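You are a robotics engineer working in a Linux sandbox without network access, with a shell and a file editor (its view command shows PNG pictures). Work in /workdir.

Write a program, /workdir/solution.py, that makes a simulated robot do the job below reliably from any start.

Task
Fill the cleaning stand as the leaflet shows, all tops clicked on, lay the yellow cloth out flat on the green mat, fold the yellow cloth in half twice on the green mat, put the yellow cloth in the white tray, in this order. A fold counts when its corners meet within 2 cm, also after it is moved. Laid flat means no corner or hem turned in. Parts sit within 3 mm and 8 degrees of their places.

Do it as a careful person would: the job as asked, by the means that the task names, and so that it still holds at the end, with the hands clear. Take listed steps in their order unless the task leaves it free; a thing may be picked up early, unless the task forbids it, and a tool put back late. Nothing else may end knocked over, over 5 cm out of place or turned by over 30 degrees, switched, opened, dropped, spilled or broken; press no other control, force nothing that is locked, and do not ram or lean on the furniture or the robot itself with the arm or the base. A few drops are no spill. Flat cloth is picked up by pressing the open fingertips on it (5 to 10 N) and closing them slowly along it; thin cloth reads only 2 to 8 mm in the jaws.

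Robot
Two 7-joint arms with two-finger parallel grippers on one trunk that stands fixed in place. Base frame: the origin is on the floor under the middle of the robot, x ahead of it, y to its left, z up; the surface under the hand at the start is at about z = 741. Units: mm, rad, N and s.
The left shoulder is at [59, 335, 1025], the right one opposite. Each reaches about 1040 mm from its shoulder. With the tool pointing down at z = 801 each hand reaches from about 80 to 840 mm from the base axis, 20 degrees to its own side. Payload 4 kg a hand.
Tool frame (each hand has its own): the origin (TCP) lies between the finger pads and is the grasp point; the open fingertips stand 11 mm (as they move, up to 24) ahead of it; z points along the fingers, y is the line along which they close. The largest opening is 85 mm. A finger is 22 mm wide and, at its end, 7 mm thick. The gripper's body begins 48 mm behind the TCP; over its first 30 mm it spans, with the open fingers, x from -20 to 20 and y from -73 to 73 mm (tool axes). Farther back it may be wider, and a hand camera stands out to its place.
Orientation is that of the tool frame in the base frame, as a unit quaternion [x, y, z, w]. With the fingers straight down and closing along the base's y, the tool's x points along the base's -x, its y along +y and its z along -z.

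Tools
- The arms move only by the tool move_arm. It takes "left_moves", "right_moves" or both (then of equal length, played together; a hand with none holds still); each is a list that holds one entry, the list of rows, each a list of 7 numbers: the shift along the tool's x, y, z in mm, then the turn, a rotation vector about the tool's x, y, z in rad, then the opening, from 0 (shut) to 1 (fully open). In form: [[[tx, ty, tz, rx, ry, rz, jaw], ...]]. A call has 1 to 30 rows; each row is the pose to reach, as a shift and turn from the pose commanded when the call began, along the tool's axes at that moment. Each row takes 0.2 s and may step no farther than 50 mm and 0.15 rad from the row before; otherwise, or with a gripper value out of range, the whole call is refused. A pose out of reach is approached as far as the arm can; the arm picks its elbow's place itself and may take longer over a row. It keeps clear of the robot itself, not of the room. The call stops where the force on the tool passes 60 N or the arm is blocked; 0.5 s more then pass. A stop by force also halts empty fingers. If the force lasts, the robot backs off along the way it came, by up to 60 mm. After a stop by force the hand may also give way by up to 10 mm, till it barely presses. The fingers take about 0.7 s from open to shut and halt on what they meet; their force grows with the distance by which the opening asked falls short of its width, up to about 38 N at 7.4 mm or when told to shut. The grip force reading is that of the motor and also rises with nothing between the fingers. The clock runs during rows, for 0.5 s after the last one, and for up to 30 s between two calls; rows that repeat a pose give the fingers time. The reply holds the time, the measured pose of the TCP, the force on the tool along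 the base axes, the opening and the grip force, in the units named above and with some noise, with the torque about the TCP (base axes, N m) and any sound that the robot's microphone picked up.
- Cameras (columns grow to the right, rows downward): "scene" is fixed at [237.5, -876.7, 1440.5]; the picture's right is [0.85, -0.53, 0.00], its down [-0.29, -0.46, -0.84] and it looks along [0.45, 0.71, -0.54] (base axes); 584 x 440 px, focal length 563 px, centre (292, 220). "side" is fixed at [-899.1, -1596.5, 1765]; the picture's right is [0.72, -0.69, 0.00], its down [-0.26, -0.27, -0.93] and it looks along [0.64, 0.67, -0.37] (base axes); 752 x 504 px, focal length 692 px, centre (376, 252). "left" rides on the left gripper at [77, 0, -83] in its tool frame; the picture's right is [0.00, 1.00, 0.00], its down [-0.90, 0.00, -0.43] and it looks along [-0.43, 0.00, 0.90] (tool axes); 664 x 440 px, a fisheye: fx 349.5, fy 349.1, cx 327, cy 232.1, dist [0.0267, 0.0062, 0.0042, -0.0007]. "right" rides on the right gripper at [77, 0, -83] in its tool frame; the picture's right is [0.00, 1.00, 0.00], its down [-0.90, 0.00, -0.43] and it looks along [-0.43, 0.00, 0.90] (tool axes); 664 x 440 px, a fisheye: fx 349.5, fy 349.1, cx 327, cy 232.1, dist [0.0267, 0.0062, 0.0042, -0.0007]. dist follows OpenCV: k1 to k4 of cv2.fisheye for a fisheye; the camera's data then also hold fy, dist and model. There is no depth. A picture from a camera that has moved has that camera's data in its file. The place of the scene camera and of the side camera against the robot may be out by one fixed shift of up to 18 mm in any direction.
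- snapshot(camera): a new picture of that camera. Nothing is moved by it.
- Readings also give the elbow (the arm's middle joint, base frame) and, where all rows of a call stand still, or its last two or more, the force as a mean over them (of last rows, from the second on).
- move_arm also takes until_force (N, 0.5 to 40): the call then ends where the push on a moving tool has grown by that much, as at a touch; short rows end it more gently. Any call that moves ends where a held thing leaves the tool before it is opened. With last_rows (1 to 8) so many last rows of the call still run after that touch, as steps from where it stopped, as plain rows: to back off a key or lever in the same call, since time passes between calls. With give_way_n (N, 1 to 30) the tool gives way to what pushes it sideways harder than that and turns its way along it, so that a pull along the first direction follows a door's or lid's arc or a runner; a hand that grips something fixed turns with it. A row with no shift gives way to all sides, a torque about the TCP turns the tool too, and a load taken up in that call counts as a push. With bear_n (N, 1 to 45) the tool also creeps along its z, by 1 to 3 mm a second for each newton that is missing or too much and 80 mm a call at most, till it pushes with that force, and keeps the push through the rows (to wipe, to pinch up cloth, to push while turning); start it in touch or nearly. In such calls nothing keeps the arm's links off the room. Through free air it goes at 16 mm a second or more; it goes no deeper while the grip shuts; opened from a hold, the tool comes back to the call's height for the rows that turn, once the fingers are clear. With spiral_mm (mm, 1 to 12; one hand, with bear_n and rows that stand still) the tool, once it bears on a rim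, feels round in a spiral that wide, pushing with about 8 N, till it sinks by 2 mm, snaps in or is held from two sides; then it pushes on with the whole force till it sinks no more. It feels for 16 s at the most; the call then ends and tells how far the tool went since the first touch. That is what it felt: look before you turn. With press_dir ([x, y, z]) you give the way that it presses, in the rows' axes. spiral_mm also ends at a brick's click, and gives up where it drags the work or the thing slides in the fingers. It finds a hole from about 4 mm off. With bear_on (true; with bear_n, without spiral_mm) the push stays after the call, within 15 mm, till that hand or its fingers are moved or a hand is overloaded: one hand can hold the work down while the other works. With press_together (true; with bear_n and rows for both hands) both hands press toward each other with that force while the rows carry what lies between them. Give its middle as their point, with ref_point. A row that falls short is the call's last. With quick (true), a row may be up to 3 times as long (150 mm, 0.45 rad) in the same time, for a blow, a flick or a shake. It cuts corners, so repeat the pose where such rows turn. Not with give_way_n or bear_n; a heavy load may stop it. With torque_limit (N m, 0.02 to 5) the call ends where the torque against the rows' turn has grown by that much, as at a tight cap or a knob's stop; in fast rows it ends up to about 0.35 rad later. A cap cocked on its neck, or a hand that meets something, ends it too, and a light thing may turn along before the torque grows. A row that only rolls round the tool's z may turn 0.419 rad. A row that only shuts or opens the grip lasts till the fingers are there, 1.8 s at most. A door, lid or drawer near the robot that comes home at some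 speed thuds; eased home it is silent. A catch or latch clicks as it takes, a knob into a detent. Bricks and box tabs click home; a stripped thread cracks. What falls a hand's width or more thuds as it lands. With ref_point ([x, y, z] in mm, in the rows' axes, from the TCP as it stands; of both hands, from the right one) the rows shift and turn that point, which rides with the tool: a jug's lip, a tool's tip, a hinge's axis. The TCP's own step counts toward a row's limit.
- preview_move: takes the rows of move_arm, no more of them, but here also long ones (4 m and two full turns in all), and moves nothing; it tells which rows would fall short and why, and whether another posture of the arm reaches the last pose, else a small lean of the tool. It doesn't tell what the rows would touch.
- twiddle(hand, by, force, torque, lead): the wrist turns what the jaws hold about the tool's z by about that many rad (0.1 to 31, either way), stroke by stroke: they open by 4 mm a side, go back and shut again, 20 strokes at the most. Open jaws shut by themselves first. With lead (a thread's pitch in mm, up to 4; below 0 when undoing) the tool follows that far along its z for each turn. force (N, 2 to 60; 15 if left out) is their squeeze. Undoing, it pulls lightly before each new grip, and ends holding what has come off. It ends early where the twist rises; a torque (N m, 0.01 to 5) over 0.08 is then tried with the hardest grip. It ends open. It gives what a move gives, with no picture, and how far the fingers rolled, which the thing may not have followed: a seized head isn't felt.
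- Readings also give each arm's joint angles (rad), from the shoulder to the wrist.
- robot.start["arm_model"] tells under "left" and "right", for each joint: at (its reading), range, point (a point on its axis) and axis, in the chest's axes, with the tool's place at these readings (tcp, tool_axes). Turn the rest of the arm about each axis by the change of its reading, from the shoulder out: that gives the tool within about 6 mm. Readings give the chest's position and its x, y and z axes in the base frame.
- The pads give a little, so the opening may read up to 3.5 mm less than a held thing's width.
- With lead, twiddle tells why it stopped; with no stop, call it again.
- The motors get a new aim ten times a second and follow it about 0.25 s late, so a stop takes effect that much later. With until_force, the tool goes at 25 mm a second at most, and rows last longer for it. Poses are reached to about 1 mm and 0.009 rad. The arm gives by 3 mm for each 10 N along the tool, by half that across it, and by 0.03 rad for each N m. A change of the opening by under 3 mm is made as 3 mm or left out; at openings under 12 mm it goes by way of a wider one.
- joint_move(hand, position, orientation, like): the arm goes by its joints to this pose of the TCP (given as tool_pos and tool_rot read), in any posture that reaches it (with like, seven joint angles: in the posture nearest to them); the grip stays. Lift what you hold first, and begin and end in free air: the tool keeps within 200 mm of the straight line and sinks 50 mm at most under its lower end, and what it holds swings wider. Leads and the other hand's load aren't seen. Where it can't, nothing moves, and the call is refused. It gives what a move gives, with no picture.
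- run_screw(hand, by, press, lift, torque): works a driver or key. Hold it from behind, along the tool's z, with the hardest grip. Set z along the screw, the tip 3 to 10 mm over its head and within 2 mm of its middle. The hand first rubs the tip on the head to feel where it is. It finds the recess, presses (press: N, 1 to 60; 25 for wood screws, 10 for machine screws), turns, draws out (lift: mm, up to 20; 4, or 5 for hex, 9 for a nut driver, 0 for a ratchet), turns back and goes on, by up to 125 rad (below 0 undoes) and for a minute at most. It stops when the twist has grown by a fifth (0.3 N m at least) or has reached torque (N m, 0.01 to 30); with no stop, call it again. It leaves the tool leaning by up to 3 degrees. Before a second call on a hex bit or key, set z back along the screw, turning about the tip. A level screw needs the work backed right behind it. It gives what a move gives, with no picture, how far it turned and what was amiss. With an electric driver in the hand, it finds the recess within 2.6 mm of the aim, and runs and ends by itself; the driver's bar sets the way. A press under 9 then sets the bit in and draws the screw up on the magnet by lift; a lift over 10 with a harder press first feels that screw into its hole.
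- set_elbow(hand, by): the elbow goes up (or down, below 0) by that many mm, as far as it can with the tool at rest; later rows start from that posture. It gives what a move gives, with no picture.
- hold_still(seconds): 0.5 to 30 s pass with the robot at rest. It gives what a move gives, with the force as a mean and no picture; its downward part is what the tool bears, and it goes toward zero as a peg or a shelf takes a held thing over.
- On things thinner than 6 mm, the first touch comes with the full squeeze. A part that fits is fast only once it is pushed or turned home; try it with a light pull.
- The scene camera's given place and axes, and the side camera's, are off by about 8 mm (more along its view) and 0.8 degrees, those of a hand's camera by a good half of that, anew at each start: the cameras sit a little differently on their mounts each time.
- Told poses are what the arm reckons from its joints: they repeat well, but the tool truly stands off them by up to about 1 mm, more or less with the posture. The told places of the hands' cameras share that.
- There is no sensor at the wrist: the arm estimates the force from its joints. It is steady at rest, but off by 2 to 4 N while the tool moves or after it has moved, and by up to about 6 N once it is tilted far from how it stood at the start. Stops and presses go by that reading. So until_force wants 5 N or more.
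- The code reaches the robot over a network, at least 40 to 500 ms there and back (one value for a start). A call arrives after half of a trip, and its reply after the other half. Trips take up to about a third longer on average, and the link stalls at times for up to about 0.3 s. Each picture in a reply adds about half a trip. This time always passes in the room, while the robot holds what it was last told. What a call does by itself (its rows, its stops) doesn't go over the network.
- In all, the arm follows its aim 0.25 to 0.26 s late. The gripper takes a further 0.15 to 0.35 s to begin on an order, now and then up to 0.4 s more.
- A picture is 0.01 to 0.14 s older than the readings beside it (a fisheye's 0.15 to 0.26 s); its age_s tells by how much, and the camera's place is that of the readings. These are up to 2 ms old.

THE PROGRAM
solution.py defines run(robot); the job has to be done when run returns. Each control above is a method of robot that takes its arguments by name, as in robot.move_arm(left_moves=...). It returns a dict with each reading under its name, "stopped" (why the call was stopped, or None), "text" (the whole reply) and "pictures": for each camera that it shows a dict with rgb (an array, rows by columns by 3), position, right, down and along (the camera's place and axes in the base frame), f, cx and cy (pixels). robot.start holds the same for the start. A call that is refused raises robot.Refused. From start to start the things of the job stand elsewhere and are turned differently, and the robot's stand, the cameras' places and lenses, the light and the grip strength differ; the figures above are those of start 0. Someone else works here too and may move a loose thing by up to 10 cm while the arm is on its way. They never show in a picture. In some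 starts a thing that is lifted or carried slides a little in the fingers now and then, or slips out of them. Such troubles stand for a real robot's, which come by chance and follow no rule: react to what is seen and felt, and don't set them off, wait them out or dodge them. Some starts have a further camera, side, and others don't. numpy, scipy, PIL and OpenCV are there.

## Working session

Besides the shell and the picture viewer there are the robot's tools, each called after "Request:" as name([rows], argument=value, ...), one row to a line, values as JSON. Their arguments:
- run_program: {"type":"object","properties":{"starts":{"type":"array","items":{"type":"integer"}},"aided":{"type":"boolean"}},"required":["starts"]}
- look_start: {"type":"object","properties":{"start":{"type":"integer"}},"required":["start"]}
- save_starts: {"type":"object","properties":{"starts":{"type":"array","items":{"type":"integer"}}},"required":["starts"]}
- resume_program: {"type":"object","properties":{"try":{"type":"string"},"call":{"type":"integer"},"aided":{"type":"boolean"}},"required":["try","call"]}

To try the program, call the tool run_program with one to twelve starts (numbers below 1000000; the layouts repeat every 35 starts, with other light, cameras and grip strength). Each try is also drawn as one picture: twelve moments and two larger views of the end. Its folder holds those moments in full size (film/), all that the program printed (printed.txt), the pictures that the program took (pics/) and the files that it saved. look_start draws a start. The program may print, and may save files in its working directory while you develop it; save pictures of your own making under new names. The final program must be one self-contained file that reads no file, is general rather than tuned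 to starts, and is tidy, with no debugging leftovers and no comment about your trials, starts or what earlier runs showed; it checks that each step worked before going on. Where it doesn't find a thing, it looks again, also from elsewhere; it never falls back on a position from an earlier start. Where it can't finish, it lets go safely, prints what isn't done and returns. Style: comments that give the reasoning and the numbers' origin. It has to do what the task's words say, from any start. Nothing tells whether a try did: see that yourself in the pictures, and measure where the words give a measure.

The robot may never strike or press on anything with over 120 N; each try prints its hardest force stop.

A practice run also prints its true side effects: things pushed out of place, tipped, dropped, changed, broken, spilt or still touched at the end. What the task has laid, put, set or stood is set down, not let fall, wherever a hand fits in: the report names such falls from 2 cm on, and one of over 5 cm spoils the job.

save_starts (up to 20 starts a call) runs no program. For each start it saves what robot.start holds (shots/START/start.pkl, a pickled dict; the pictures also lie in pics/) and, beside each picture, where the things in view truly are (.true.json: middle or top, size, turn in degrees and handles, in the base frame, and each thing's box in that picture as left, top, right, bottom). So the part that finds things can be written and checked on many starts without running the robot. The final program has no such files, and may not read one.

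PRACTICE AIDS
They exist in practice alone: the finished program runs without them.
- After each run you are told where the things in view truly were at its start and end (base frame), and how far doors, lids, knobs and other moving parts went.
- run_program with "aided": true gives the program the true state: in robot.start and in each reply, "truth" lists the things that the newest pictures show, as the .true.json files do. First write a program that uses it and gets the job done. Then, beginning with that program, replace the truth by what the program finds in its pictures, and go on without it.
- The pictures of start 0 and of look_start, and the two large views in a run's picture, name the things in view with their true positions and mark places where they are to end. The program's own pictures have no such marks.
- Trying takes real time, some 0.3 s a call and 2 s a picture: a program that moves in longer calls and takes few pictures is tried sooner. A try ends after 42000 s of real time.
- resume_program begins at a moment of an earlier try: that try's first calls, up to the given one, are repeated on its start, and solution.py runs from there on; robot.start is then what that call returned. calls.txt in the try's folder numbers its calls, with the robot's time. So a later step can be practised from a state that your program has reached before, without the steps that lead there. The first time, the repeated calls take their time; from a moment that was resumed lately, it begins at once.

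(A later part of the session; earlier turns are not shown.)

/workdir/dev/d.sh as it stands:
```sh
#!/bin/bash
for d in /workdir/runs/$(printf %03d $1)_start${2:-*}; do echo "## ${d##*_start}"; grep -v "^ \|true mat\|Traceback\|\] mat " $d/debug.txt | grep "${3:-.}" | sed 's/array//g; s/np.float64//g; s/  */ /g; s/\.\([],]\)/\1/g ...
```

```bash
cd /workdir; dev/d.sh 88 94 '' 220 | head -150
```

```text
## 94
[67|p18] stand 0.9860279 ERR [ 1.2 -0.2 -1.7] yaw -0.9
[67|p18] search blower bulb share 0.92 ERR [ 1. -0.2 -1.2] tilt 0/0
[67|p18] search spray bottle share 0.76 ERR [ 0.1 -0.2 -1.7] tilt 0/0
[67|p18] search spray cap share 0.88 ERR [ 0.1 0.8 -1.7] tilt 0/0
[67|p18] search spray cap share 0.88 ERR [ 0.1 0.8 -1.7] tilt 0/0
[67|p18] search spray bottle share 0.76 ERR [ 0.1 -0.2 -1.7] tilt 0/0
[67|p18] search swab tube share 0.62 ERR [ 7.2 25.7 -28.7] tilt 90/0
[67|p18] search swab cap share 0.70 ERR [-26.1 -43.7 -1.7] tilt 0/0
[67|p18] search swab cap share 0.89 ERR [ 0.3 1.1 -1.7] tilt 0/0
[67|p18] search swab tube share 0.71 ERR [ 0.8 0. -1.7] tilt 0/0
[67|p18] search lens brush share 0.71 ERR [ 0.8 -0.1 -1.2] tilt 0/0
[67|p18] search dropper cap share 0.90 ERR [ 1.3 0.4 -1.2] tilt 90/90
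[67|p18] search glue remover share 1.09 ERR [ 1.3 1.2 -1.7] tilt 0/0
[67|p18] search blower nozzle share 0.80 ERR [ 1. 0.4 -1.7] tilt 90/90
[67|p18] SURVEY [('dropper cap', 'ERR [ 1.3 0.4 -1.2] tilt 90/90')] []
[67|p18] ===== spray bottle 0 157.7
[67|p18] grip plan [-1.65 0. 0. 16.87 7. ]
[67|p18] grip plan [-1.65 0. 0. 16.87 7. ]
[71|p19] sight spray bottle [-0.25 0.4 0. ] share 0.85 ERR [-0.1 0.2 -1.7] tilt 0/0
[74|p19] closed 32.4
[76|p20] in hand spray bottle -0.4 foot -0.9 -0.7 deg share 0.92 ERR [ 0.5 0.5 -1.3] tilt 0/0
[76|p20] align [ 0.02 0.73 0.04 -0.11 -0.04 -0.39] ERR [-0.7 0.5 -1.7] yaw -0.6
[80|p21] above ERR [-0. 0.8 -1.3] tilt 0/0 ([723.0, 311.0, 827.0], 0) ([723.0, 311.0, 827.0], 0) [723.57 311.99 773.31]
[81|p21] touch [ 0.32 -0.16 -0.3 ] None
[84|p22] sight spray bottle [ 0.55 -1. 0. ] share 0.84 ERR [ 0.1 -0.3 -1.7] tilt 0/0
[84|p22] placed ([724.0, 312.0, 797.0], 0) ([724.0, 312.0, 797.0], 0)
[84|p22] ===== blower bulb 0 222.4
[84|p22] grip plan [-1.65 0. 0. 28.27 7. ]
[84|p22] grip plan [-1.65 0. 0. 28.27 7. ]
[88|p23] sight blower bulb [-0.4 0.6 0. ] share 0.95 ERR [ 0.6 0.4 -1.2] tilt 0/0
[91|p23] closed 43.2
[93|p24] in hand blower bulb 0.2 foot 0.0 -0.4 deg share 0.97 ERR [ 0.1 0.8 -1.9] tilt 0/0
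[93|p24] align [-0.01 0.14 0.07 0.11 -0.05 -0.26] ERR [-0.8 -1. -1.7] yaw -0.8
[97|p25] above ERR [ 0.6 0.3 -2.1] tilt 0/0 ([719.0, 257.0, 823.0], 0) ([719.0, 257.0, 823.0], 0) [719.13 257.27 773.31]
[98|p25] touch [-0.14 1.06 -0.4 ] None
[101|p26] sight blower bulb [0. 0.4 0. ] share 0.94 ERR [ 0.1 -0.2 -1.2] tilt 0/0
[101|p26] placed ([719.0, 258.0, 793.0], 0) ([719.0, 258.0, 793.0], 0)
[101|p26] ===== glue remover 0 255.8
[101|p26] grip plan [-0.65 0. 0. 13.42 7. ]
[101|p26] grip plan [-0.65 0. 0. 13.42 7. ]
[105|p27] sight glue remover [-2. -0.6 0. ] share 1.23 ERR [-0.7 0.6 -1.7] tilt 0/0
[108|p27] closed 24.0
[110|p28] in hand glue remover -1.0 foot -1.0 0.0 deg share 1.36 ERR [ 0. 1.1 -2. ] tilt 0/0
[110|p28] align [ 0. 0.16 0.02 0.19 -0.02 -0.42] ERR [-0.2 -0.9 -1.7] yaw -0.8
[114|p29] above ERR [ 0.2 1.1 -1.9] tilt 0/0 ([715.0, 208.0, 816.0], 0) ([715.0, 208.0, 816.0], 0) [715.75 209.02 773.31]
[115|p29] touch [ 0. 0.69 -0.3 ] None
[118|p30] sight glue remover [ 0.25 -0.25 0. ] share 0.97 ERR [-0. -0.1 -1.7] tilt 0/0
[118|p30] placed ([716.0, 209.0, 787.0], 0) ([716.0, 209.0, 787.0], 0)
[118|p30] ===== swab tube 0 290.7
[118|p30] grip plan [-1.65 0. 0. 32.84 7. ]
[118|p30] grip plan [-1.65 0. 0. 32.84 7. ]
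[122|p31] sight swab tube [0.15 0. 0. ] share 0.82 ERR [ 1. 0. -1.7] tilt 0/0
[125|p31] closed 19.6
[127|p32] in hand swab tube -0.9 foot -1.4 -0.9 deg share 0.89 ERR [-0.2 -0.4 -1.7] tilt 0/0
[127|p32] align [ 0.03 0.17 -0.03 -0.16] ERR [-0.5 -1.8 -1.7] yaw -0.6
[131|p33] above ERR [ 0.1 0.3 -2.2] tilt 0/0 ([713.0, 174.0, 820.0], 0) ([713.0, 174.0, 820.0], 0) [712.87 174.71 773.31]
[132|p33] touch [-0.15 0.4 -0.5 ] None
[135|p34] sight swab tube [-0.45 -0.25 0. ] share 0.64 ERR [ 0.5 -0.4 -1.7] tilt 0/0
[135|p34] placed ([712.0, 175.0, 790.0], 0) ([712.0, 175.0, 790.0], 0)
[135|p34] ===== lens brush 0 326.4
[135|p34] grip plan [-1.65 0. 0. 40.01 7. ]
[135|p34] grip plan [-1.65 0. 0. 40.01 7. ]
[139|p35] sight lens brush [-0.25 -0.25 0. ] share 0.82 ERR [ 0.6 -0.3 -1.2] tilt 0/0
[142|p35] closed 15.6
[144|p36] in hand lens brush -0.4 foot -1.8 -2.3 deg share 0.89 ERR [ 0.8 -0.3 -2. ] tilt 0/1
[144|p36] align [0. 0] ERR [ 0.5 -2. -1.7] yaw -0.6
[148|p37] above ERR [-0.3 -0.4 -1.9] tilt 0/0 ([711.0, 145.0, 817.0], 0) ([711.0, 145.0, 817.0], 0) [710.36 144.78 773.31]
[149|p37] touch [ 0.26 -0.15 -0.6 ] None
[152|p38] sight lens brush [ 0.25 -0.4 0. ] share 0.67 ERR [ 0.6 -0.6 -1.2] tilt 0/0
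[152|p38] placed ([710.0, 145.0, 787.0], 0) ([710.0, 145.0, 787.0], 0)
[152|p38] ===== spray cap 0 359.9
[152|p38] grip plan [-1.65 0. 0. 37.83 7. ]
[158|p40] sight spray bottle [-0.25 1.15 0. ] share 0.86 ERR [ 0.5 -0.6 -1.7] tilt 0/0
[158|p40] sight blower bulb [-1. 1.15 0. ] share 0.95 ERR [ 0.4 -0.4 -1.2] tilt 0/0
[158|p40] sight glue remover [0. 0.6 0. ] share 1.02 ERR [ 0.5 -0.3 -1.7] tilt 0/0
[158|p40] sight swab tube [-0.6 0. 0. ] share 0.70 ERR [ 0.2 -0.3 -1.7] tilt 0/0
[158|p40] sight lens brush [0. 0. 0] share 0.00 ERR [ 0.4 -0.2 -1.2] tilt 0/0
[158|p40] align [-0.19 -0.37 0.56 -0.37 -0.45 0.18 0.15 0.78] ERR [ 0. -1.2 -1.7] yaw -0.7
[158|p40] grip plan [-1.65 0. 0. 37.83 7. ]
[163|p41] sight spray cap [-0.15 -0.25 0. ] share 0.94 ERR [-0. 0.5 -1.7] tilt 0/0
[163|p41] mouth 1.00 0.88 ERR [-0. 0.5 -1.7] tilt 0/0
[166|p41] closed 24.4
[168|p42] in hand spray cap 1.0 foot 1.0 0.0 deg share 0.92 ERR [ 0.8 1. -1.8] tilt 0/0
[168|p42] sight spray bottle [0.45 0.85 0. ] share 0.88 ERR [ 0.8 -0.1 -1.7] tilt 0/0
[171|p43] above ERR [ 0.8 0.3 -2. ] tilt 0/0 ([723.0, 310.0, 861.0], 0) ([723.0, 311.0, 797.0], 0) [723.49 310.39 751.31]
[172|p43] touch [0.54 0.36 1.1 ] None
[173|p43] press [723.4 310.4 3.3] [-0.1 0.8 6.1] None 24.4 
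[174|p43] press [723.2 310.3 3.1] [-0.7 0.7 11.1] None 24.4 
[175|p43] press [723. 310.8 2.2] [-0.2 0.2 14.8] snap 24.4 
[179|p44] sight spray cap [0.15 0.4 0. ] share 0.91 ERR [ 0.5 -0.6 -1.7] tilt 0/0
[179|p44] placed ([723.0, 311.0, 832.0], 0) ([723.0, 311.0, 797.0], 0)
[179|p44] ===== swab cap 0 409.9
[179|p44] grip plan [-1.65 0. 0. 31.59 7. ]
[185|p46] sight spray bottle [0.75 2.25 0. ] share 0.91 ERR [ 1.1 1.3 -1.7] tilt 0/0
[185|p46] sight blower bulb [0.25 1.25 0. ] share 0.95 ERR [ 1.2 0.4 -1.2] tilt 0/0
[185|p46] sight glue remover [1.25 1.85 0. ] share 1.39 ERR [ 1.3 1.7 -1.7] tilt 0/0
[185|p46] sight swab tube [ 0.4 -0.6 0. ] share 0.75 ERR [ 0.7 -0.1 -1.7] tilt 0/0
[185|p46] sight lens brush [ 0.75 -0.6 0. ] share 0.72 ERR [ 0.7 -0. -1.2] tilt 0/0
[185|p46] align [-0.16 -1.11 0.38 -0.11 -0.58 -0.71 0.3 1.74 -0.03 1.73] ERR [ 0.7 -0.1 -1.7] yaw -0.6
[185|p46] grip plan [-1.65 0. 0. 31.59 7. ]
[190|p47] sight swab cap [-0.25 -0.25 0. ] share 0.95 ERR [ 0.1 0.9 -1.7] tilt 0/0
[190|p47] mouth 1.01 0.88 ERR [ 0.1 0.9 -1.7] tilt 0/0
[193|p47] closed 20.8
[195|p48] in hand swab cap 1.5 foot 1.5 0.0 deg share 0.95 ERR [ 0.3 1.2 -2.2] tilt 0/0
[195|p48] sight swab tube [-0.85 -2.15 0. ] share 0.81 ERR [ 0.2 -0.6 -1.7] tilt 0/0
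[199|p49] above ERR [ 0. 0.5 -2.4] tilt 0/0 ([713.0, 175.0, 844.0], 0) ([712.0, 175.0, 790.0], 0) [712.74 174.86 751.31]
[200|p49] touch [ 0.54 -0.13 0.8 ] None
[201|p49] press [712.6 174.5 3.1] [-1.1 3.1 5. ] None 20.8 
[202|p49] press [712.3 175. 2.8] [-1.5 2. 11.1] None 20.8 
[203|p49] press [712.1 175.5 2.7] [-1.9 1.5 15.2] None 20.8 
[204|p49] press [712.3 174.9 2.6] [-2.7 1.3 20.4] None 20.8 
[205|p49] press [712.1 175.5 1.5] [-3.7 2.2 26.5] snap 20.8 
[209|p50] sight swab cap [-0.85 -1.6 0. ] share 0.83 ERR [ 0.2 -0. -1.7] tilt 0/0
[209|p50] placed ([712.0, 175.0, 822.0], 0) ([712.0, 175.0, 790.0], 0)
[209|p50] ===== dropper cap 0 464.4
[209|p50] grip plan [-1.88 0. 0. 71.44 7. ]
[209|p50] grip plan [-1.88 0. 0. 71.44 7. ]
[213|p51] sight dropper cap [-0.25 0. 0. ] share 0.95 ERR [ 1. 0.4 -1.2] tilt 90/90
[213|p51] mouth 0.85 -0.49 ERR [ 1. 0.4 -1.2] tilt 90/90
[216|p51] closed 16.8
[218|p51] set down at [0.37 0.11 1.9 ]
[220|p51] ===== dropper cap 0 491.4
[220|p51] grip plan [-2.13 0.96 0. 27.37 7. ]
[220|p51] grip plan [-2.13 0.96 0. 27.37 7. ]
[224|p52] sight dropper cap [-1.6 -1.75 0. ] share 0.96 ERR [-0.7 -0.6 -1.2] tilt 90/90
[227|p52] closed 16.4
[229|p52] set down at [-0.45 0.11 2.33]
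[231|p52] ===== dropper cap 0 518.6
[231|p52] grip plan [-1.65 0. 0. 75.94 7. ]
[237|p54] sight spray bottle [-0.15 0.6 0. ] share 0.91 ERR [ 0.7 0.8 -1.7] tilt 0/0
[237|p54] sight blower bulb [-0.75 -0.25 0. ] share 0.95 ERR [ 0.8 0.1 -1.2] tilt 0/0
[237|p54] sight glue remover [0.25 0. 0. ] share 1.35 ERR [ 1. 1. -1.7] tilt 0/0
[237|p54] sight swab tube [-0.75 -1.25 0. ] share 0.71 ERR [ 0.3 0.3 -1.7] tilt 0/0
[237|p54] sight lens brush [-0.15 -1.6 0. ] share 0.75 ERR [ 0.5 0.1 -1.2] tilt 0/0
[237|p54] align [-0.2 -0.99 0.43 -0.14 -0.55 -0.39 0.47 0.86 -0.12 1.21] ERR [-0.6 -0.5 -1.7] yaw -0.6
[237|p54] grip plan [-1.65 0. 0. 75.94 7. ]
[242|p55] sight dropper cap [-0.15 -0.15 0. ] share 0.96 ERR [ 0.1 -0.1 -1.2] tilt 0/0
[242|p55] mouth 0.98 0.88 ERR [ 0.1 -0.1 -1.2] tilt 0/0
[245|p55] closed 16.8
[247|p56] in hand dropper cap -1.4 foot -1.4 0.0 deg share 0.97 ERR [ 0.1 -0.4 -4.1] tilt 0/0
[247|p56] sight glue remover [0.75 0.85 0. ] share 1.57 ERR [ 1.2 1.4 -1.7] tilt 0/0
[251|p57] above ERR [ 0.7 -0.4 -3.9] tilt 0/0 ([715.0, 211.0, 841.0], 0) ([715.0, 209.0, 787.0], 0) [715.98 209.99 751.31]
[252|p57] touch [ 0.02 -0.74 -0.9 ] None
[253|p57] press [715.6 209.3 1.3] [-1. -0.4 5.8] None 16.8 
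[254|p57] press [715.1 209.5 1.1] [-1.3 -1.1 10.1] None 16.8 
[255|p57] press [714.7 209.3 0.9] [-1. -0.5 16.2] None 16.8 
[256|p57] press [714.5 209.2 0. ] [-1.6 0.7 19.8] snap 16.8 
[260|p58] sight dropper cap [1.55 0.85 0. ] share 0.90 ERR [ 1. 0.4 -1.2] tilt 0/0
[260|p58] placed ([716.0, 210.0, 815.0], 0) ([716.0, 210.0, 787.0], 0)
```

```bash
cd /workdir; cat dev/src/60_fitter.py
```

```text
# ---------------------------------------------------------------- filling the stand

# A quarter turn of a part between two grips is split unevenly: leaning by 35 degrees with
# the camera underneath, or by 55 with it on top, the hand stays 25 mm off the bench.
TIPPING = (np.radians(55), np.radians(-35))
FINGER_GAPS = (7.0, 3.5)  # on each side of a part while the fingers pass it: usual, and in a tight spot
HIGH = 210.0  # a height of the TCP from which the arm can swing freely over the filled stand


class Fitter:
    """Fills the stand with the left hand. A held part is kept in the tool's frame."""

    hand = "left"

    def __init__(self, rig, bench):
        self.rig, self.bench, self.mat = rig, bench, bench.mat
        self.arm = rig.arms[self.hand]
        self.held, self.unclicked = None, set()
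        self.tried = []  # the tool's axes in the grips that were begun since a part was last caught

    def in_hand(self):
        return self.held and self.held.carried(TOOL_FRAME, self.rig.pose(self.hand))

    def rise(self, height):
        """Go straight up until the TCP is at least that high above the bench."""
        pos, rot = self.rig.pose(self.hand)
        heights = [z for z in (self.mat.z + min(height, 160), self.mat.z + height) if z > pos[2] + 5]
        if heights:
            self.rig.travel({self.hand: [(self.arm.within_reach(at_height(pos, z), rot) if z > self.mat.z + 160
                                          else at_height(pos, z), rot) for z in heights]}, within=8)

    def survey(self, attempt=0):
        """Look at the left half of the bench from several sides, and differently each time."""
        self.rise(HIGH)
        views = []
        for x, y, yaw, pitch in ((-70, 320, -0.3, 0.25), (-50, 290, -1.57, 0.1), (-50, 340, -1.4, -0.35),
                                 (-70, 330, -2.2, -0.15), (-60, 60, -1.2, 0.1), (60, 150, -2.0, -0.2))[:6 if attempt else 4]:
            target = self.mat.to_base([x, y, 0] + 30 * np.sign(attempt) * heading(2.4 * attempt))
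            views.append(self.rig.look_at(self.hand, target, 360, pitched(self.mat.yaw + yaw, pitch)))
        self.bench.survey(views)

    def swing_over(self, pos, rot):
        self.rise(HIGH)
        off_wall = self.mat.rot[:, 1] * min(WALL - 130 - self.mat.to_local(pos)[1], 0)
        self.rig.swing_to(self.hand, at_height(pos + off_wall, self.mat.z + HIGH), rot)

    def way_across(self, pos, rot):
        """Up, across and down to a pose, as low as clears everything: less far to fall."""
        start, cloud, opening = self.rig.pose(self.hand), self.bench.cloud(), self.rig.opening(self.hand)
        shares = np.linspace(0, 1, 12 + int(norm(pos - start[0]) / 20))
        for z in max(start[0][2], pos[2]) + np.arange(0, 170, 10):
            ends = (at_height(start[0], z), start[1]), (at_height(pos, z), rot)
            # No height helps against the wall, so the need is no more than the wall leaves.
            if all(self.bench.clearance(pose, opening, cloud, self.held)
                   >= min(10, self.bench.clearance(pose, opening, cloud[:0]))
                   and not (self.held and self.held.carried(TOOL_FRAME, pose).lowest() < self.mat.z + 10)
                   for pose in (self.arm.between(*ends, share) for share in shares)):
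                break
        way = [self.arm.between(*ends, share) for share in np.linspace(0, 1, 6)[1:-1]]
        way = [(p + self.mat.rot[:, 1] * min(self.bench.wall_gap((p, r), opening) - 25, 0), r) for p, r in way]
        # The arm cuts corners unless it pauses at them.
        return [ends[0], ends[0], *way, ends[1], ends[1], (pos, rot)]

    def cross(self, pos, rot):
        route = {self.hand: self.way_across(pos, rot)}
        if not self.rig.spares_wall(self.rig.steps(route, 45.0)[self.hand], margin=25):
            self.swing_over(pos, rot)
            route = {self.hand: self.way_across(pos, rot)}
        self.rig.travel(route)

    def grip_pose(self, part, yaw, pitch, roll):
        shape = part.shape
        rot = turn(part.axis * roll) @ pitched(yaw, pitch)
        tipping = pitch in TIPPING
        if tipping:  # less deep, so that the pads' corners clear the bench after the turn too
            reach = shape.grip + 3
            tips = part.at(reach if rot[:, 2] @ part.axis < 0 else shape.height - reach)
        elif part.upright:
            tips = part.at(shape.grip)
        else:
            tips = (part.middle if part.endwise(rot) else part.at(shape.grip + 6)) + 8 * rot[:, 2]
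        lowest = tips[2] - 11 * abs(rot[2, 0]) - (shape.radius + 14) * abs(rot[2, 1])
        way_out = rot[:, 0] / rot[2, 0] if tipping else UP
        tips = tips + way_out * max(self.mat.ground(tips) + 1.5 - lowest, 0)
        return tips - tip_ahead(part.width(rot)) * rot[:, 2], rot

    def plan_grip(self, part):
        """The handiest grip that has room, as position, rotation and opening; None if there
        is none. One that lets a lying part be stood up is best; one by its ends only gets it out."""
        if part.lying:
            to_foot = bearing(-part.axis)
            ways = [(to_foot + side * np.pi + skew, pitch, roll,
                     (0 if pitch in TIPPING else 3 + 3 * abs(pitch)) + 12 * abs(skew) + 20 * abs(roll))
                    for side in (0, 1) for pitch in (TIPPING[side], 0, -0.25, -0.45, 0.3, 0.55, 0.75)
                    for skew in (0, -0.3, 0.3) for roll in (0, -0.12, 0.12, -0.22, 0.22)]
            ways += [(to_foot + side * np.pi / 2, pitch, 0, 16 + 5 * abs(pitch))
                     for side in (-1, 1) for pitch in (0, -0.15, -0.3, -0.45, 0.3, 0.55)]
        else:
            ways = [(self.mat.yaw - np.pi / 2 + off, pitch, 0, 1.5 * abs(off) + 10 * abs(pitch) * part.upright)
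                    for off in np.arange(-0.8, 2.9, 0.2)
                    for pitch in ((0, -0.15, -0.3, -0.42, 0.2) if part.upright else TIPPING)]
        cloud, best = self.bench.cloud(part.shape), (-np.inf, None)
        for yaw, pitch, roll, cost in sorted(ways, key=lambda way: way[3]):
            pos, rot = self.grip_pose(part, yaw, pitch, roll)
            cost += 20 * (sum(np.allclose(rot, other, atol=0.15) for other in self.tried) // 2)
            for gap in FINGER_GAPS:
                # Room is worth a unit of cost for each mm, up to 12 mm outside the fingers.
                opening = part.width(rot) + 2 * gap
                if 12 + gap - cost <= best[0] or opening > FULL_OPENING:
                    continue
                room = min(self.bench.clearance((pos + UP * height, rot), opening, cloud) for height in (0, 20, 45))
                worth = min(room, 12, 3 * room - 8) + gap - cost
                if room > 0 and worth > best[0] and all(self.rig.can_work_at(self.hand, pos + UP * height, rot)
                                                        for height in (0, 100)):
                    best = (worth, (pos, rot, opening))
                    note = (yaw, pitch, roll, room, gap) #DEV
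        if best[1]: print('grip plan', np.array(note)) #DEV
        return best[1]

    def close_look(self, shape, pos, rot):
        """Look at a loose part from just above: it may have been moved meanwhile."""
        part, cloud = self.bench.loose[shape], self.bench.cloud()
        pos = at_height(pos, part.cloud()[:, 2].max() + 50)
        while pos[2] < self.mat.z + HIGH and self.bench.clearance((pos, rot), self.rig.opening(self.hand), cloud) < 0:
            pos[2] += 15
        self.cross(pos, rot)
        view = self.rig.look(self.hand)
        seen = self.bench.sight(part, [view], sliding(part))
        if not seen:
            raise Trouble(f"the {shape.name} is no longer where it was")
        self.bench.loose[shape] = right_way_round(seen, view)
        return self.bench.loose[shape]

    def approach(self, shape):
        """Bring the hand over a loose part; returns the pose in which to grip it."""
        for _ in range(3):
            part = self.bench.loose[shape]
            if not (grip := self.plan_grip(part)):
                break
            pos, rot, self.rig.jaws[self.hand] = grip
            self.tried.append(rot)
            self.swing_over(pos, rot)
            if shape in CAPS and part.lying and rot[2, 0] < -0.5:  # the camera would see neither end
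                yaw = yaw_and_lean(rot)[0]
                self.close_look(shape, pos + 25 * heading(yaw), tool_rot(yaw))
            seen = self.close_look(shape, pos, rot)
            if seen.axis @ part.axis > 0.98:
                return pos + seen.at(shape.grip + 6) - part.at(shape.grip + 6), rot
        raise Trouble(f"there is no way to grip the {shape.name}")

    def pick(self, shape):
        rig, hand = self.rig, self.hand
        pos, rot = self.approach(shape)
        width, endwise = self.bench.loose[shape].width(rot), self.bench.loose[shape].endwise(rot)
        rig.go(hand, at_height(pos, rig.pos(hand)[2] - 15), rot)
        if rig.feel(hand, pos, rot, force=8, stride=5):
            print('touched at', rig.pos(hand) - pos, rig.force(hand)) #DEV
            if rig.pos(hand)[2] > pos[2] + 3:
                raise Trouble(f"the hand met something on its way to the {shape.name}")
            rig.go(hand, rig.pos(hand) + UP, rot)
        rig.fingers([hand], [width + 4, width + 1, 0, 0])
        print('closed', rig.opening(hand)) #DEV
        if not min(width, 2 * shape.radius) - 4.5 < rig.opening(hand) < width + 2.5:
            raise Trouble(f"the fingers did not close on the {shape.name}")
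        self.held, self.tried = self.bench.loose.pop(shape).carried(rig.pose(hand), TOOL_FRAME), []
        if not endwise:  # closing centres the part between the pads and lines it up with them
            self.held = Part(shape, self.held.foot * [1, 0, 1], unit(self.held.axis * [1, 0, 1]))

    def slide_in_hand(self, view):
        """How far the held part appears to have slid along the pads. From the camera's
        slant, sinking looks the same, so this only tells whether the grip is as planned."""
        shape, part, (x, y, _) = self.held.shape, self.in_hand(), view.tool_rot.T
        freedoms = [np.r_[x, 0, 0, 0]]
        if shape not in (*CAPS, GLUE):  # these show too short a stretch of paint to tell a tilt
            freedoms.append(np.r_[0, 0, 0, y * 2 / shape.height])
        seen, _, share = Matcher(shape, [view], [view.own_fingers() & (shape is NOZZLE)]).settle(part, freedoms)
        print('in hand', shape.name, '%.1f foot %.1f' % ((seen.middle - part.middle) @ x, (seen.foot - part.foot) @ x), '%.1f deg share %.2f' % (np.degrees(swing(part.axis, seen.axis) @ y), share), ERR(part)) #DEV
        return (seen.foot - part.foot) @ x if share > 0.4 else np.inf

    def check_hold(self):
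        if self.rig.opening(self.hand) < 3:
            name, self.held = self.held.shape.name, None
            raise Trouble(f"the {name} slipped out of the fingers")

    def upright_pitch(self):
        """The tool's pitch at which the held part stands upright."""
        return np.arctan2(self.held.axis[0], -self.held.axis[2])

    def let_go(self):
        self.held = None
        opening = self.rig.opening(self.hand)
        self.rig.fingers([self.hand], [opening + 4, opening + 14])

    def set_down(self):
        """Put the held part on the mat: upright if this grip allows it, else lying so that
        the next grip will."""
        rig, hand, shape = self.rig, self.hand, self.held.shape
        spot = self.bench.free_spot(rig.pos(hand))
        pitch = 0.0 if self.held.endwise(np.eye(3)) else self.upright_pitch()
        if not TIPPING[1] - 0.15 < pitch < TIPPING[0] + 0.15:
            pitch -= np.sign(pitch) * (np.pi / 2 - shape.rest_pitch)
        # The hand leans across the arm, where it needs no extra reach.
        rot = pitched(self.arm.outward(spot) - np.pi / 2, np.clip(pitch, TIPPING[1] - 0.15, TIPPING[0] + 0.1))
        part = self.held.carried(TOOL_FRAME, (np.zeros(3), rot))
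        pos = spot - at_height(part.middle, part.lowest())
        self.cross(pos + 12 * UP, rot)
        self.check_hold()
        rig.feel(hand, pos - 10 * UP, rot, stride=2)
        print('set down at', rig.pos(hand) - pos) #DEV
        part = self.in_hand()
        self.bench.loose[shape] = (Part(shape, part.foot) if part.upright else part).resting_on(self.mat.z)
        self.let_go()
        self.rise(HIGH)

    def look_into_stand(self, shape):
        """Views of a part's place from both sides, past its neighbours."""
        stand, seat, views = self.bench.stand, self.bench.seat(shape).foot, []
        along = heading(stand.yaw)
        self.rig.jaws[self.hand] = FULL_OPENING
        self.swing_over(seat, tool_rot(stand.yaw))
        for side in (-1, 1):
            place = at_height(seat + 55 * side * np.cross(UP, along) + 10 * along, self.mat.z + 165)
            self.rig.go(self.hand, self.arm.within_reach(place, tool_rot(stand.yaw)), within=20)
            views.append(self.rig.look(self.hand))
        return views

    def push_from_above(self, shape, foot):
        """For a top too tight for the pads' friction: the shut fingertips press on a cap's lid,
        or on the nozzle's cone just above its shoulder. Tells whether the top clicked."""
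        rig, hand, clicks = self.rig, self.hand, self.rig.clicks
        rot = tool_rot(self.bench.stand.yaw)
        home = foot + UP * ((15 if shape is NOZZLE else shape.height) + tip_ahead(0))
        rig.go(hand, home + 30 * UP, rot, within=1)
        rig.go(hand, home + (TOPS[shape][2] + 4) * UP, rot, within=1)
        rig.fingers([hand], [0])
        rig.feel(hand, home - 3 * UP, rot, stride=3)
        rig.press(hand, 54, home[2] - 4)  # push fits take 45 N at most; the robot stops at 60
        self.let_go()
        self.rise(HIGH)
        return rig.clicks > clicks

    def fit(self, place):
        """Put the held part into its hole, or onto its body, which stands at `place`."""
        rig, hand, bench, shape = self.rig, self.hand, self.bench, self.held.shape
        body, height, tight = TOPS.get(shape, (shape, shape.height - HOLE_DEPTH, 0.0))
        entry = UP * (body.height - height)
        # The fingers close across the stand, and the camera looks from its narrow end.
        rot = pitched(bench.stand.yaw, self.upright_pitch())
        to_tcp = -rot @ self.held.foot
        beside = -45 * np.cross(UP, heading(bench.stand.yaw))
        self.cross(bench.seat(shape).foot + entry + 15 * UP + to_tcp + beside, rot)
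        self.check_hold()
        view = rig.look(hand)
        if abs(self.slide_in_hand(view)) > 3:
            raise Trouble(f"the {shape.name} has slid in the fingers")
        if shape in TOPS:
            seen = bench.seen_seated(body, [view], self.in_hand())
            if not seen or norm((seen.foot - place)[:2]) > 6:
                raise Trouble(f"the {body.name} is no longer where it was")
        else:
            place = bench.find_hole(body, view, self.in_hand())
        home = at_height(place, bench.seat(shape).foot[2]) + to_tcp
        rig.travel({hand: [(home + entry + 15 * UP, rot)] * 2 + [(home + entry + 7 * UP, rot)]}, within=0.6)
        rig.look(hand); print('above', ERR(self.in_hand()), TRUE(shape), TRUE(body), place) #DEV
        clicks = rig.clicks
        for force in (6, 10):  # a graze, or the force reading's own error, may stop the first
            rig.feel(hand, home - 6 * UP, rot, force, stride=3)
            print('touch', rig.pos(hand) - home, rig.state.get('heard')) #DEV
            self.check_hold()
            if rig.pos(hand)[2] < home[2] + tight + 2.5:
                break
        else:
            raise Trouble(f"the {shape.name} caught on its way in")
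        if shape in TOPS and rig.clicks == clicks:
            rig.press(hand, 48, home[2] - 2.5)
        self.let_go()
        bench.placed.add(shape)
        bench.fitted.add(shape)
        if shape in TOPS and rig.clicks == clicks:
            self.unclicked.add(shape)
            if self.push_from_above(shape, home - to_tcp):
                self.unclicked.remove(shape)
        self.rise(HIGH)
        self.confirm(shape, [rig.look(hand)])
        print('placed', TRUE(shape), TRUE(body)) #DEV

    def confirm(self, shape, views):
        """See that a part is in its place, with a closer look if these views don't show it."""
        bench = self.bench
        part = bench.seen_seated(shape, views) or bench.seen_seated(shape, self.look_into_stand(shape))
        if not part:
            bench.fitted.remove(shape)
            self.unclicked.discard(shape)
            raise Trouble(f"the {shape.name} is not in its place")
        return part

    def inspect(self):
        """A last look at the whole stand; a top in its place vouches for the body under it."""
        views = self.look_into_stand(GLUE)
        for shape in (BRUSH, *TOPS):
            part = self.confirm(shape, views)
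            if shape in self.unclicked:
                self.rig.jaws[self.hand] = 2 * shape.radius
                self.swing_over(part.foot, tool_rot(self.bench.stand.yaw))
                if not self.push_from_above(shape, part.foot):
                    raise Trouble(f"the {shape.name} has not clicked on")
                self.unclicked.remove(shape)
        self.rise(HIGH)

    def put_in_place(self, shape):
        """One go at a part: fit it if it stands, else bring it a step nearer to standing."""
        bench = self.bench
        if shape not in bench.loose:
            raise Trouble(f"the {shape.name} is not in view")
        part, place = bench.loose[shape], None
        if not self.plan_grip(part):  # hemmed in, so its nearest neighbour has to make way
            others = [other for other in bench.loose.values() if other is not part and self.plan_grip(other)]
            self.pick(min(others, key=lambda other: norm(other.middle - part.middle), default=part).shape)
            self.set_down()
            return
        if shape in TOPS and part.upright:
            place = bench.find_body(TOPS[shape][0], self.look_into_stand(shape))
        self.pick(shape)
        if self.in_hand().upright:
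            self.fit(place)
        else:
            self.set_down()

    def recover(self, attempt):
        """Put down whatever is held, get clear, and look at everything again."""
        if self.held and self.rig.opening(self.hand) > 3:
            self.rise(min(self.rig.pos(self.hand)[2] - self.mat.z + 40, HIGH))
            self.set_down()
        self.held = None
        if self.rig.jaws[self.hand] == 0:
            self.let_go()
        self.survey(attempt)

    def fill(self):
        setbacks, lost = [], True
        # Nine parts of up to three grips each, and some to spare for slips.
        for _ in range(45):
            try:
                if lost:
                    self.recover(len(setbacks))
                    lost = False
                if not (missing := self.bench.missing()):
                    return self.inspect()
                print('=====', missing[0].name, len(setbacks), self.rig.state['time_s']) #DEV
                self.put_in_place(missing[0])
            except Trouble as trouble:
                print('TROUBLE', trouble) #DEV
                setbacks, lost = setbacks + [str(trouble)], True
                if setbacks.count(str(trouble)) > 5:
                    raise
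        raise Trouble("the stand takes too many tries")
```

```bash
cd /workdir; dev/d.sh 88 94 '' 260 | sed -n 150,215p; ls runs | tail -14; cat runs/088_start94/printed.txt | tail
```

```text
[260|p58] placed ([716.0, 210.0, 815.0], 0) ([716.0, 210.0, 787.0], 0)
[260|p58] ===== blower nozzle 0 572.5
[260|p58] grip plan [ 5.42 -0.61 0. 10.98 7. ]
[260|p58] grip plan [ 5.42 -0.61 0. 10.98 7. ]
[264|p59] sight blower nozzle [-0.75 -0.4 0. ] share 0.86 ERR [ 0.2 -0. -1.7] tilt 90/90
[267|p59] closed 16.0
[269|p59] TROUBLE stopped (left hand): the held thing left the tool; the commanded pose is now the measured one
[289|p65] stand 0.7660054 ERR [ 1.1 -1.2 -1.7] yaw -2.1
[289|p65] search blower nozzle share 0.63 ERR [ 55.8 -394. 740.3] tilt 90/102
[289|p65] SURVEY [('blower nozzle', 'ERR [ 55.8 -394. 740.3] tilt 90/102')] []
[289|p65] ===== blower nozzle 1 630.6
[289|p65] grip plan [ 1.26 -0.61 0. 36.58 7. ]
[289|p65] grip plan [ 1.26 -0.61 0. 36.58 7. ]
[293|p66] sight blower nozzle [-28.4 -28.4 0. ] share 0.00 ERR [ 27.4 -422.4 740.3] tilt 90/102
[293|p66] TROUBLE the blower nozzle is no longer where it was
[312|p72] stand 0.76273644 ERR [ 1.1 -1.2 -1.7] yaw -2.1
[312|p72] search blower nozzle share 0.63 ERR [ 53.3 -434.4 740.3] tilt 90/102
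[312|p72] SURVEY [('blower nozzle', 'ERR [ 53.3 -434.4 740.3] tilt 90/102')] []
[312|p72] ===== blower nozzle 2 688.1
[312|p72] grip plan [ 1.26 -0.61 0. 36.58 7. ]
[312|p72] grip plan [ 1.26 -0.61 0. 36.58 7. ]
[316|p73] sight blower nozzle [-28.4 -28.4 0. ] share 0.00 ERR [ 24.9 -462.8 740.3] tilt 90/102
[316|p73] TROUBLE the blower nozzle is no longer where it was
[335|p79] stand 0.7864247 ERR [ 1.2 0.8 -1.7] yaw -0.9
[335|p79] search blower nozzle share 0.64 ERR [ 55.9 -402.8 740.3] tilt 90/102
[335|p79] SURVEY [('blower nozzle', 'ERR [ 55.9 -402.8 740.3] tilt 90/102')] []
[335|p79] ===== blower nozzle 3 746.9
[335|p79] grip plan [-1.86 0.96 0.12 25.19 7. ]
[335|p79] grip plan [-1.86 0.96 0.12 25.19 7. ]
[339|p80] sight blower nozzle [-15. 19.85 0. ] share 0.93 ERR [ 40.9 -382.9 740.3] tilt 90/102
[339|p80] TROUBLE the blower nozzle is no longer where it was
[358|p86] stand 0.76406944 ERR [ 1.2 0.8 -1.7] yaw -2.1
[358|p86] search blower nozzle share 0.62 ERR [ 54.3 -409.6 740.3] tilt 90/102
[358|p86] SURVEY [('blower nozzle', 'ERR [ 54.3 -409.6 740.3] tilt 90/102')] []
[358|p86] ===== blower nozzle 4 799.2
[358|p86] grip plan [-1.88 0.96 0.12 25.19 7. ]
[358|p86] grip plan [-1.88 0.96 0.12 25.19 7. ]
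[362|p87] sight blower nozzle [-14.85 20.7 0. ] share 0.90 ERR [ 39.4 -388.9 740.3] tilt 90/102
[362|p87] TROUBLE the blower nozzle is no longer where it was
[381|p93] stand 0.75812703 ERR [ 1.2 0.8 -1.7] yaw -2.1
[381|p93] search blower nozzle share 0.63 ERR [ 53.8 -427.6 740.3] tilt 90/102
[381|p93] SURVEY [('blower nozzle', 'ERR [ 53.8 -427.6 740.3] tilt 90/102')] []
[381|p93] ===== blower nozzle 5 852.3
[381|p93] grip plan [-1.88 0. 0. 71.46 7. ]
[381|p93] grip plan [-1.88 0. 0. 71.46 7. ]
[385|p94] sight blower nozzle [-5.25 24.55 0. ] share 0.57 ERR [ 48.6 -403.1 740.3] tilt 90/102
[385|p94] TROUBLE the blower nozzle is no longer where it was
[404|p100] stand 0.7680215 ERR [ 1.2 0.8 -1.7] yaw -0.9
[404|p100] search blower nozzle share 0.64 ERR [ 55.9 -394.4 740.3] tilt 90/102
[404|p100] SURVEY [('blower nozzle', 'ERR [ 55.9 -394.4 740.3] tilt 90/102')] []
[404|p100] ===== blower nozzle 6 900.3
[404|p100] grip plan [-1.87 0. 0. 71.46 7. ]
[404|p100] grip plan [-1.87 0. 0. 71.46 7. ]
[408|p101] sight blower nozzle [-3.4 19. 0. ] share 0.49 ERR [ 52.5 -375.4 740.3] tilt 90/102
[408|p101] TROUBLE the blower nozzle is no longer where it was
[408|p101] Not done: fill the cleaning stand; spread, fold and put away the yellow cloth. Reason: the blower nozzle is no longer where it was.
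087_start32
087_start9
088_start65
088_start66
088_start74
088_start75
088_start79
088_start80
088_start81
088_start82
088_start83
088_start92
088_start94
088_start95
real 847 s; Not done: fill the cleaning stand; spread, fold and put away the yellow cloth. Reason: the blower nozzle is no longer where it was.
```

```bash
cd /workdir/dev; python3 calls.py 88:94,260,275 | cut -c1-330; cat src/55_bench.py; ls ../runs/088_start94
```

```text
88:94 261 joint [0.34, 0.93, 0.38, 0.89, 0.13, 1.79, 0.82] [571.9, 336.7, 955.9] F [-3.2, -1.6, -1.9] o 30.4   
88:94 262 move_ [0.0, 0.0, 0.0, 0.0, 0.0, 0.0, 0.35] [571.9, 336.6, 955.5] F [-3.1, -1.7, -2.0] o 30.4   
88:94 263 move_ [62.04, -27.45, 135.01, 0.0, 0.0, -0.0, 0.35] [575.3, 375.2, 808.8] F [-1.4, 2.1, -0.8] o 30.4   
88:94 265 move_ [8.44, 1.45, 12.4, -0.0, -0.01, 0.0, 0.35] [574.0, 374.3, 794.1] F [-0.9, -0.2, -0.8] o 30.4   
88:94 266 move_ [13.36, -0.21, 18.92, 0.0, 0.0, -0.0, 0.35] [574.5, 374.4, 770.8] F [-0.5, 1.6, 1.3] o 30.4   
88:94 267 move_ [0.0, 0.0, 0.0, 0.0, 0.0, 0.0, 0.0] [574.6, 374.4, 770.9] F [-1.4, 1.1, 2.1] o 16.0   
88:94 268 move_ [-106.74, -0.94, -150.38, 0.0, -0.0, 0.0, 0.0] [574.4, 374.9, 955.5] F [-2.9, 1.1, -0.9] o 16.0   
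88:94 269 joint [0.33, 0.99, 0.63, 1.11, -1.21, 1.9, 2.37] [534.8, 240.4, 907.4] F [-2.7, 1.2, -1.7] o 0.0  stopped (left hand): the held thing left the tool; the commanded pose is no thud
88:94 270 move_ [0.0, 0.0, 0.0, 0.0, 0.0, 0.0, 0.16] [534.8, 240.3, 907.2] F [-3.2, 1.2, -1.4] o 14.0   thud, thud
88:94 271 move_ [0.36, -0.17, -48.11, 0.0, 0.0, -0.0, 0.16] [535.0, 240.8, 955.4] F [-2.7, -0.1, 0.9] o 14.0   
88:94 272 joint [1.0, 0.31, 1.23, 1.86, -0.51, 1.01, 0.8] [490.3, 283.7, 1005.7] F [-2.8, 1.1, -1.5] o 14.0   
88:94 273 move_ [0.0, 0.0, 0.0, 0.0, 0.0, 0.0, 1.0] [490.4, 283.7, 1005.6] F [-2.8, 1.0, -1.5] o 85.2   
88:94 275 joint [0.49, 0.6, 0.77, 1.27, -0.51, 1.46, 1.9] [578.6, 259.5, 1013.3] F [-1.8, 0.0, -2.3] o 85.2   

# ---------------------------------------------------------------- what is where on the bench

TOOL_FRAME = (np.zeros(3), np.eye(3))


class Bench:
    """The last known places of the stand and of the loose and the fitted parts."""

    def __init__(self, mat):
        self.mat, self.stand = mat, None
        self.loose, self.fitted = {}, set()
        self.placed = set()  # let go of in the stand, whether or not it stayed there

    def missing(self):
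        return [shape for shape in (*BODIES, *TOPS) if shape not in self.fitted]

    def seat(self, shape):
        """The part where it belongs."""
        body, height = TOPS.get(shape, (shape, 0.0))[:2]
        return Part(shape, self.stand.hole(body) + UP * (height - HOLE_DEPTH))

    def parts(self, without=None):
        return [part for part in [*self.loose.values(), *map(self.seat, self.fitted)] if part.shape is not without]

    def cloud(self, without=None):
        return np.vstack([self.stand.cloud()] + [part.cloud() for part in self.parts(without)])

    def hand_corners(self, pose, opening):
        boxes = np.vstack([HAND_BOXES, finger_boxes(opening)])
        return self.mat.to_local(pose[0] + box_corners(boxes) @ pose[1].T)

    def wall_gap(self, pose, opening):
        return WALL - self.hand_corners(pose, opening)[..., 1].max()

    def clearance(self, pose, opening, cloud, held=None):
        """How near the hand, and what it holds, come to the things, the wall and the leaflet."""
        pos, rot = pose
        boxes = np.vstack([HAND_BOXES, finger_boxes(opening)])
        corners = self.hand_corners(pose, opening)
        room = min(WALL - corners[..., 1].max(), corners[:len(HAND_BOXES), :, 2].min(),
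                   np.maximum(LEAFLET - corners @ [1, 0, -0.2], -corners[..., 1]).min())  # it leans back, on the left
        if held:
            boxes = np.vstack([boxes, [[held.cloud().min(0), held.cloud().max(0)]]])
        return min(room, gap_to_boxes((cloud[np.linalg.norm(cloud - pos, axis=1) < 220] - pos) @ rot, boxes))

    def hidden(self, view, shape, place=None):
        """Pixels that say nothing about a part: the fingers, parts of its own colour,
        and whatever stands in front of its place."""
        reach = np.inf if place is None else norm((place - view.pos)[:2])
        clouds = [other.cloud() for other in self.parts(shape)
                  if shape is NOZZLE or other.shape.mark_paint in shape.paints
                  or norm((other.middle - view.pos)[:2]) < reach + 3]
        if shape is NOZZLE:  # the stand's holes and flanks are dark too
            clouds.append(self.stand.cloud())
        return view.own_fingers() | view.covered_by(clouds)

    def search(self, shapes, views):
        """Look for these loose parts in turn; returns the weight of all the matches."""
        for shape in shapes:
            self.loose.pop(shape, None)
        total = 0.0
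        for shape in shapes:
            part, weight = search_part(shape, views, [self.hidden(view, shape) for view in views], self.mat)
            if part:
                self.loose[shape], total = part, total + weight
        return total

    def survey(self, views):
        self.stand, quality = search_stand(views, self.mat)
        print('stand', quality, ERR(self.stand)) #DEV
        if quality < 0.45:
            raise Trouble("the cleaning stand is not in view")
        self.loose = {}
        self.fitted |= {shape for shape in self.placed - self.fitted if self.seen_seated(shape, views)}
        # A body and its cap have one colour and could pass for each other, so both orders are tried.
        for group in ([BULB], [SPRAY, SPRAY_CAP], [TUBE, SWAB_CAP], [BRUSH], [DROPPER_CAP], [GLUE], [NOZZLE]):
            orders = itertools.permutations([shape for shape in group if shape not in self.fitted])
            readings = [(self.search(order, views), dict(self.loose)) for order in orders]
            self.loose = max(readings, key=lambda reading: reading[0])[1]
        print('SURVEY', [(s.name, ERR(p)) for s, p in self.loose.items() if BAD(p)], [s.name for s in BODIES + list(TOPS) if s not in self.loose and s not in self.fitted]) #DEV

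    def sight(self, part, views, freedoms, floor=-np.inf, held=None):
        """A close look at a part that should be within a few mm of `part`."""
        unknown = [self.hidden(view, part.shape, part.middle) | view.covered_by([held.cloud()] if held else [])
                   for view in views]
        found, _, share = Matcher(part.shape, views, unknown, floor).settle(part, freedoms)
        print('sight', part.shape.name, found.middle - part.middle, 'share %.2f' % share, ERR(found)) #DEV
        return found if share > 0.5 and norm(found.middle - part.middle) < 12 else None

    def seen_seated(self, shape, views, held=None):
        return self.sight(self.seat(shape), views, np.eye(6)[:2], self.stand.top[2], held)

    def align_stand(self, places):
        """Update the stand from where some of its holes, or the bodies in them, were seen."""
        def nudged(by):
            return Stand(self.stand.top + [by[0], by[1], 0], self.stand.yaw + by[2] / 100)

        def misfit(by):
            return np.concatenate([(nudged(by).hole(shape) - place)[:2] for shape, place in places.items()] + [0.1 * by])

        self.stand = nudged(least_squares(misfit, np.zeros(3), loss="soft_l1", f_scale=0.5).x)
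        print('align', misfit(np.zeros(3))[:-3], ERR(self.stand)) #DEV

    def find_hole(self, body, view, held):
        blocked = view.own_fingers() | view.covered_by([part.cloud() for part in self.parts() + [held]])
        places = {shape: centre for shape, (_, radius) in HOLES.items() if shape not in self.fitted
                  and (centre := measure_hole(view, self.stand.hole(shape), radius, blocked)) is not None}
        if body not in places:
            raise Trouble("the stand is no longer where it was")
        self.align_stand(places)
        return places[body]

    def find_body(self, body, views):
        """Where a fitted body stands: it has 1 mm of play in its hole."""
        seen = {shape: self.seen_seated(shape, views) for shape in BODIES if shape in self.fitted}
        if not seen[body]:
            raise Trouble(f"the {body.name} is no longer where it was")
        self.align_stand({shape: part.foot for shape, part in seen.items() if part})
        return seen[body].foot

    def free_spot(self, near):
        """A clear place on the mat to set a part down and take it anew."""
        cloud = self.cloud()[:, :2]
        spots = self.mat.to_base([[x, y, 0] for x in range(-140, -30, 25) for y in range(-60, 150, 25)])
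        return max(spots, key=lambda spot: min(np.linalg.norm(cloud - spot[:2], axis=1).min(), 130)
                   - 0.1 * norm(spot - near))

cal.pkl
calls.txt
debug.txt
film
film.png
log.pkl
pics
printed.txt
solution.py
```

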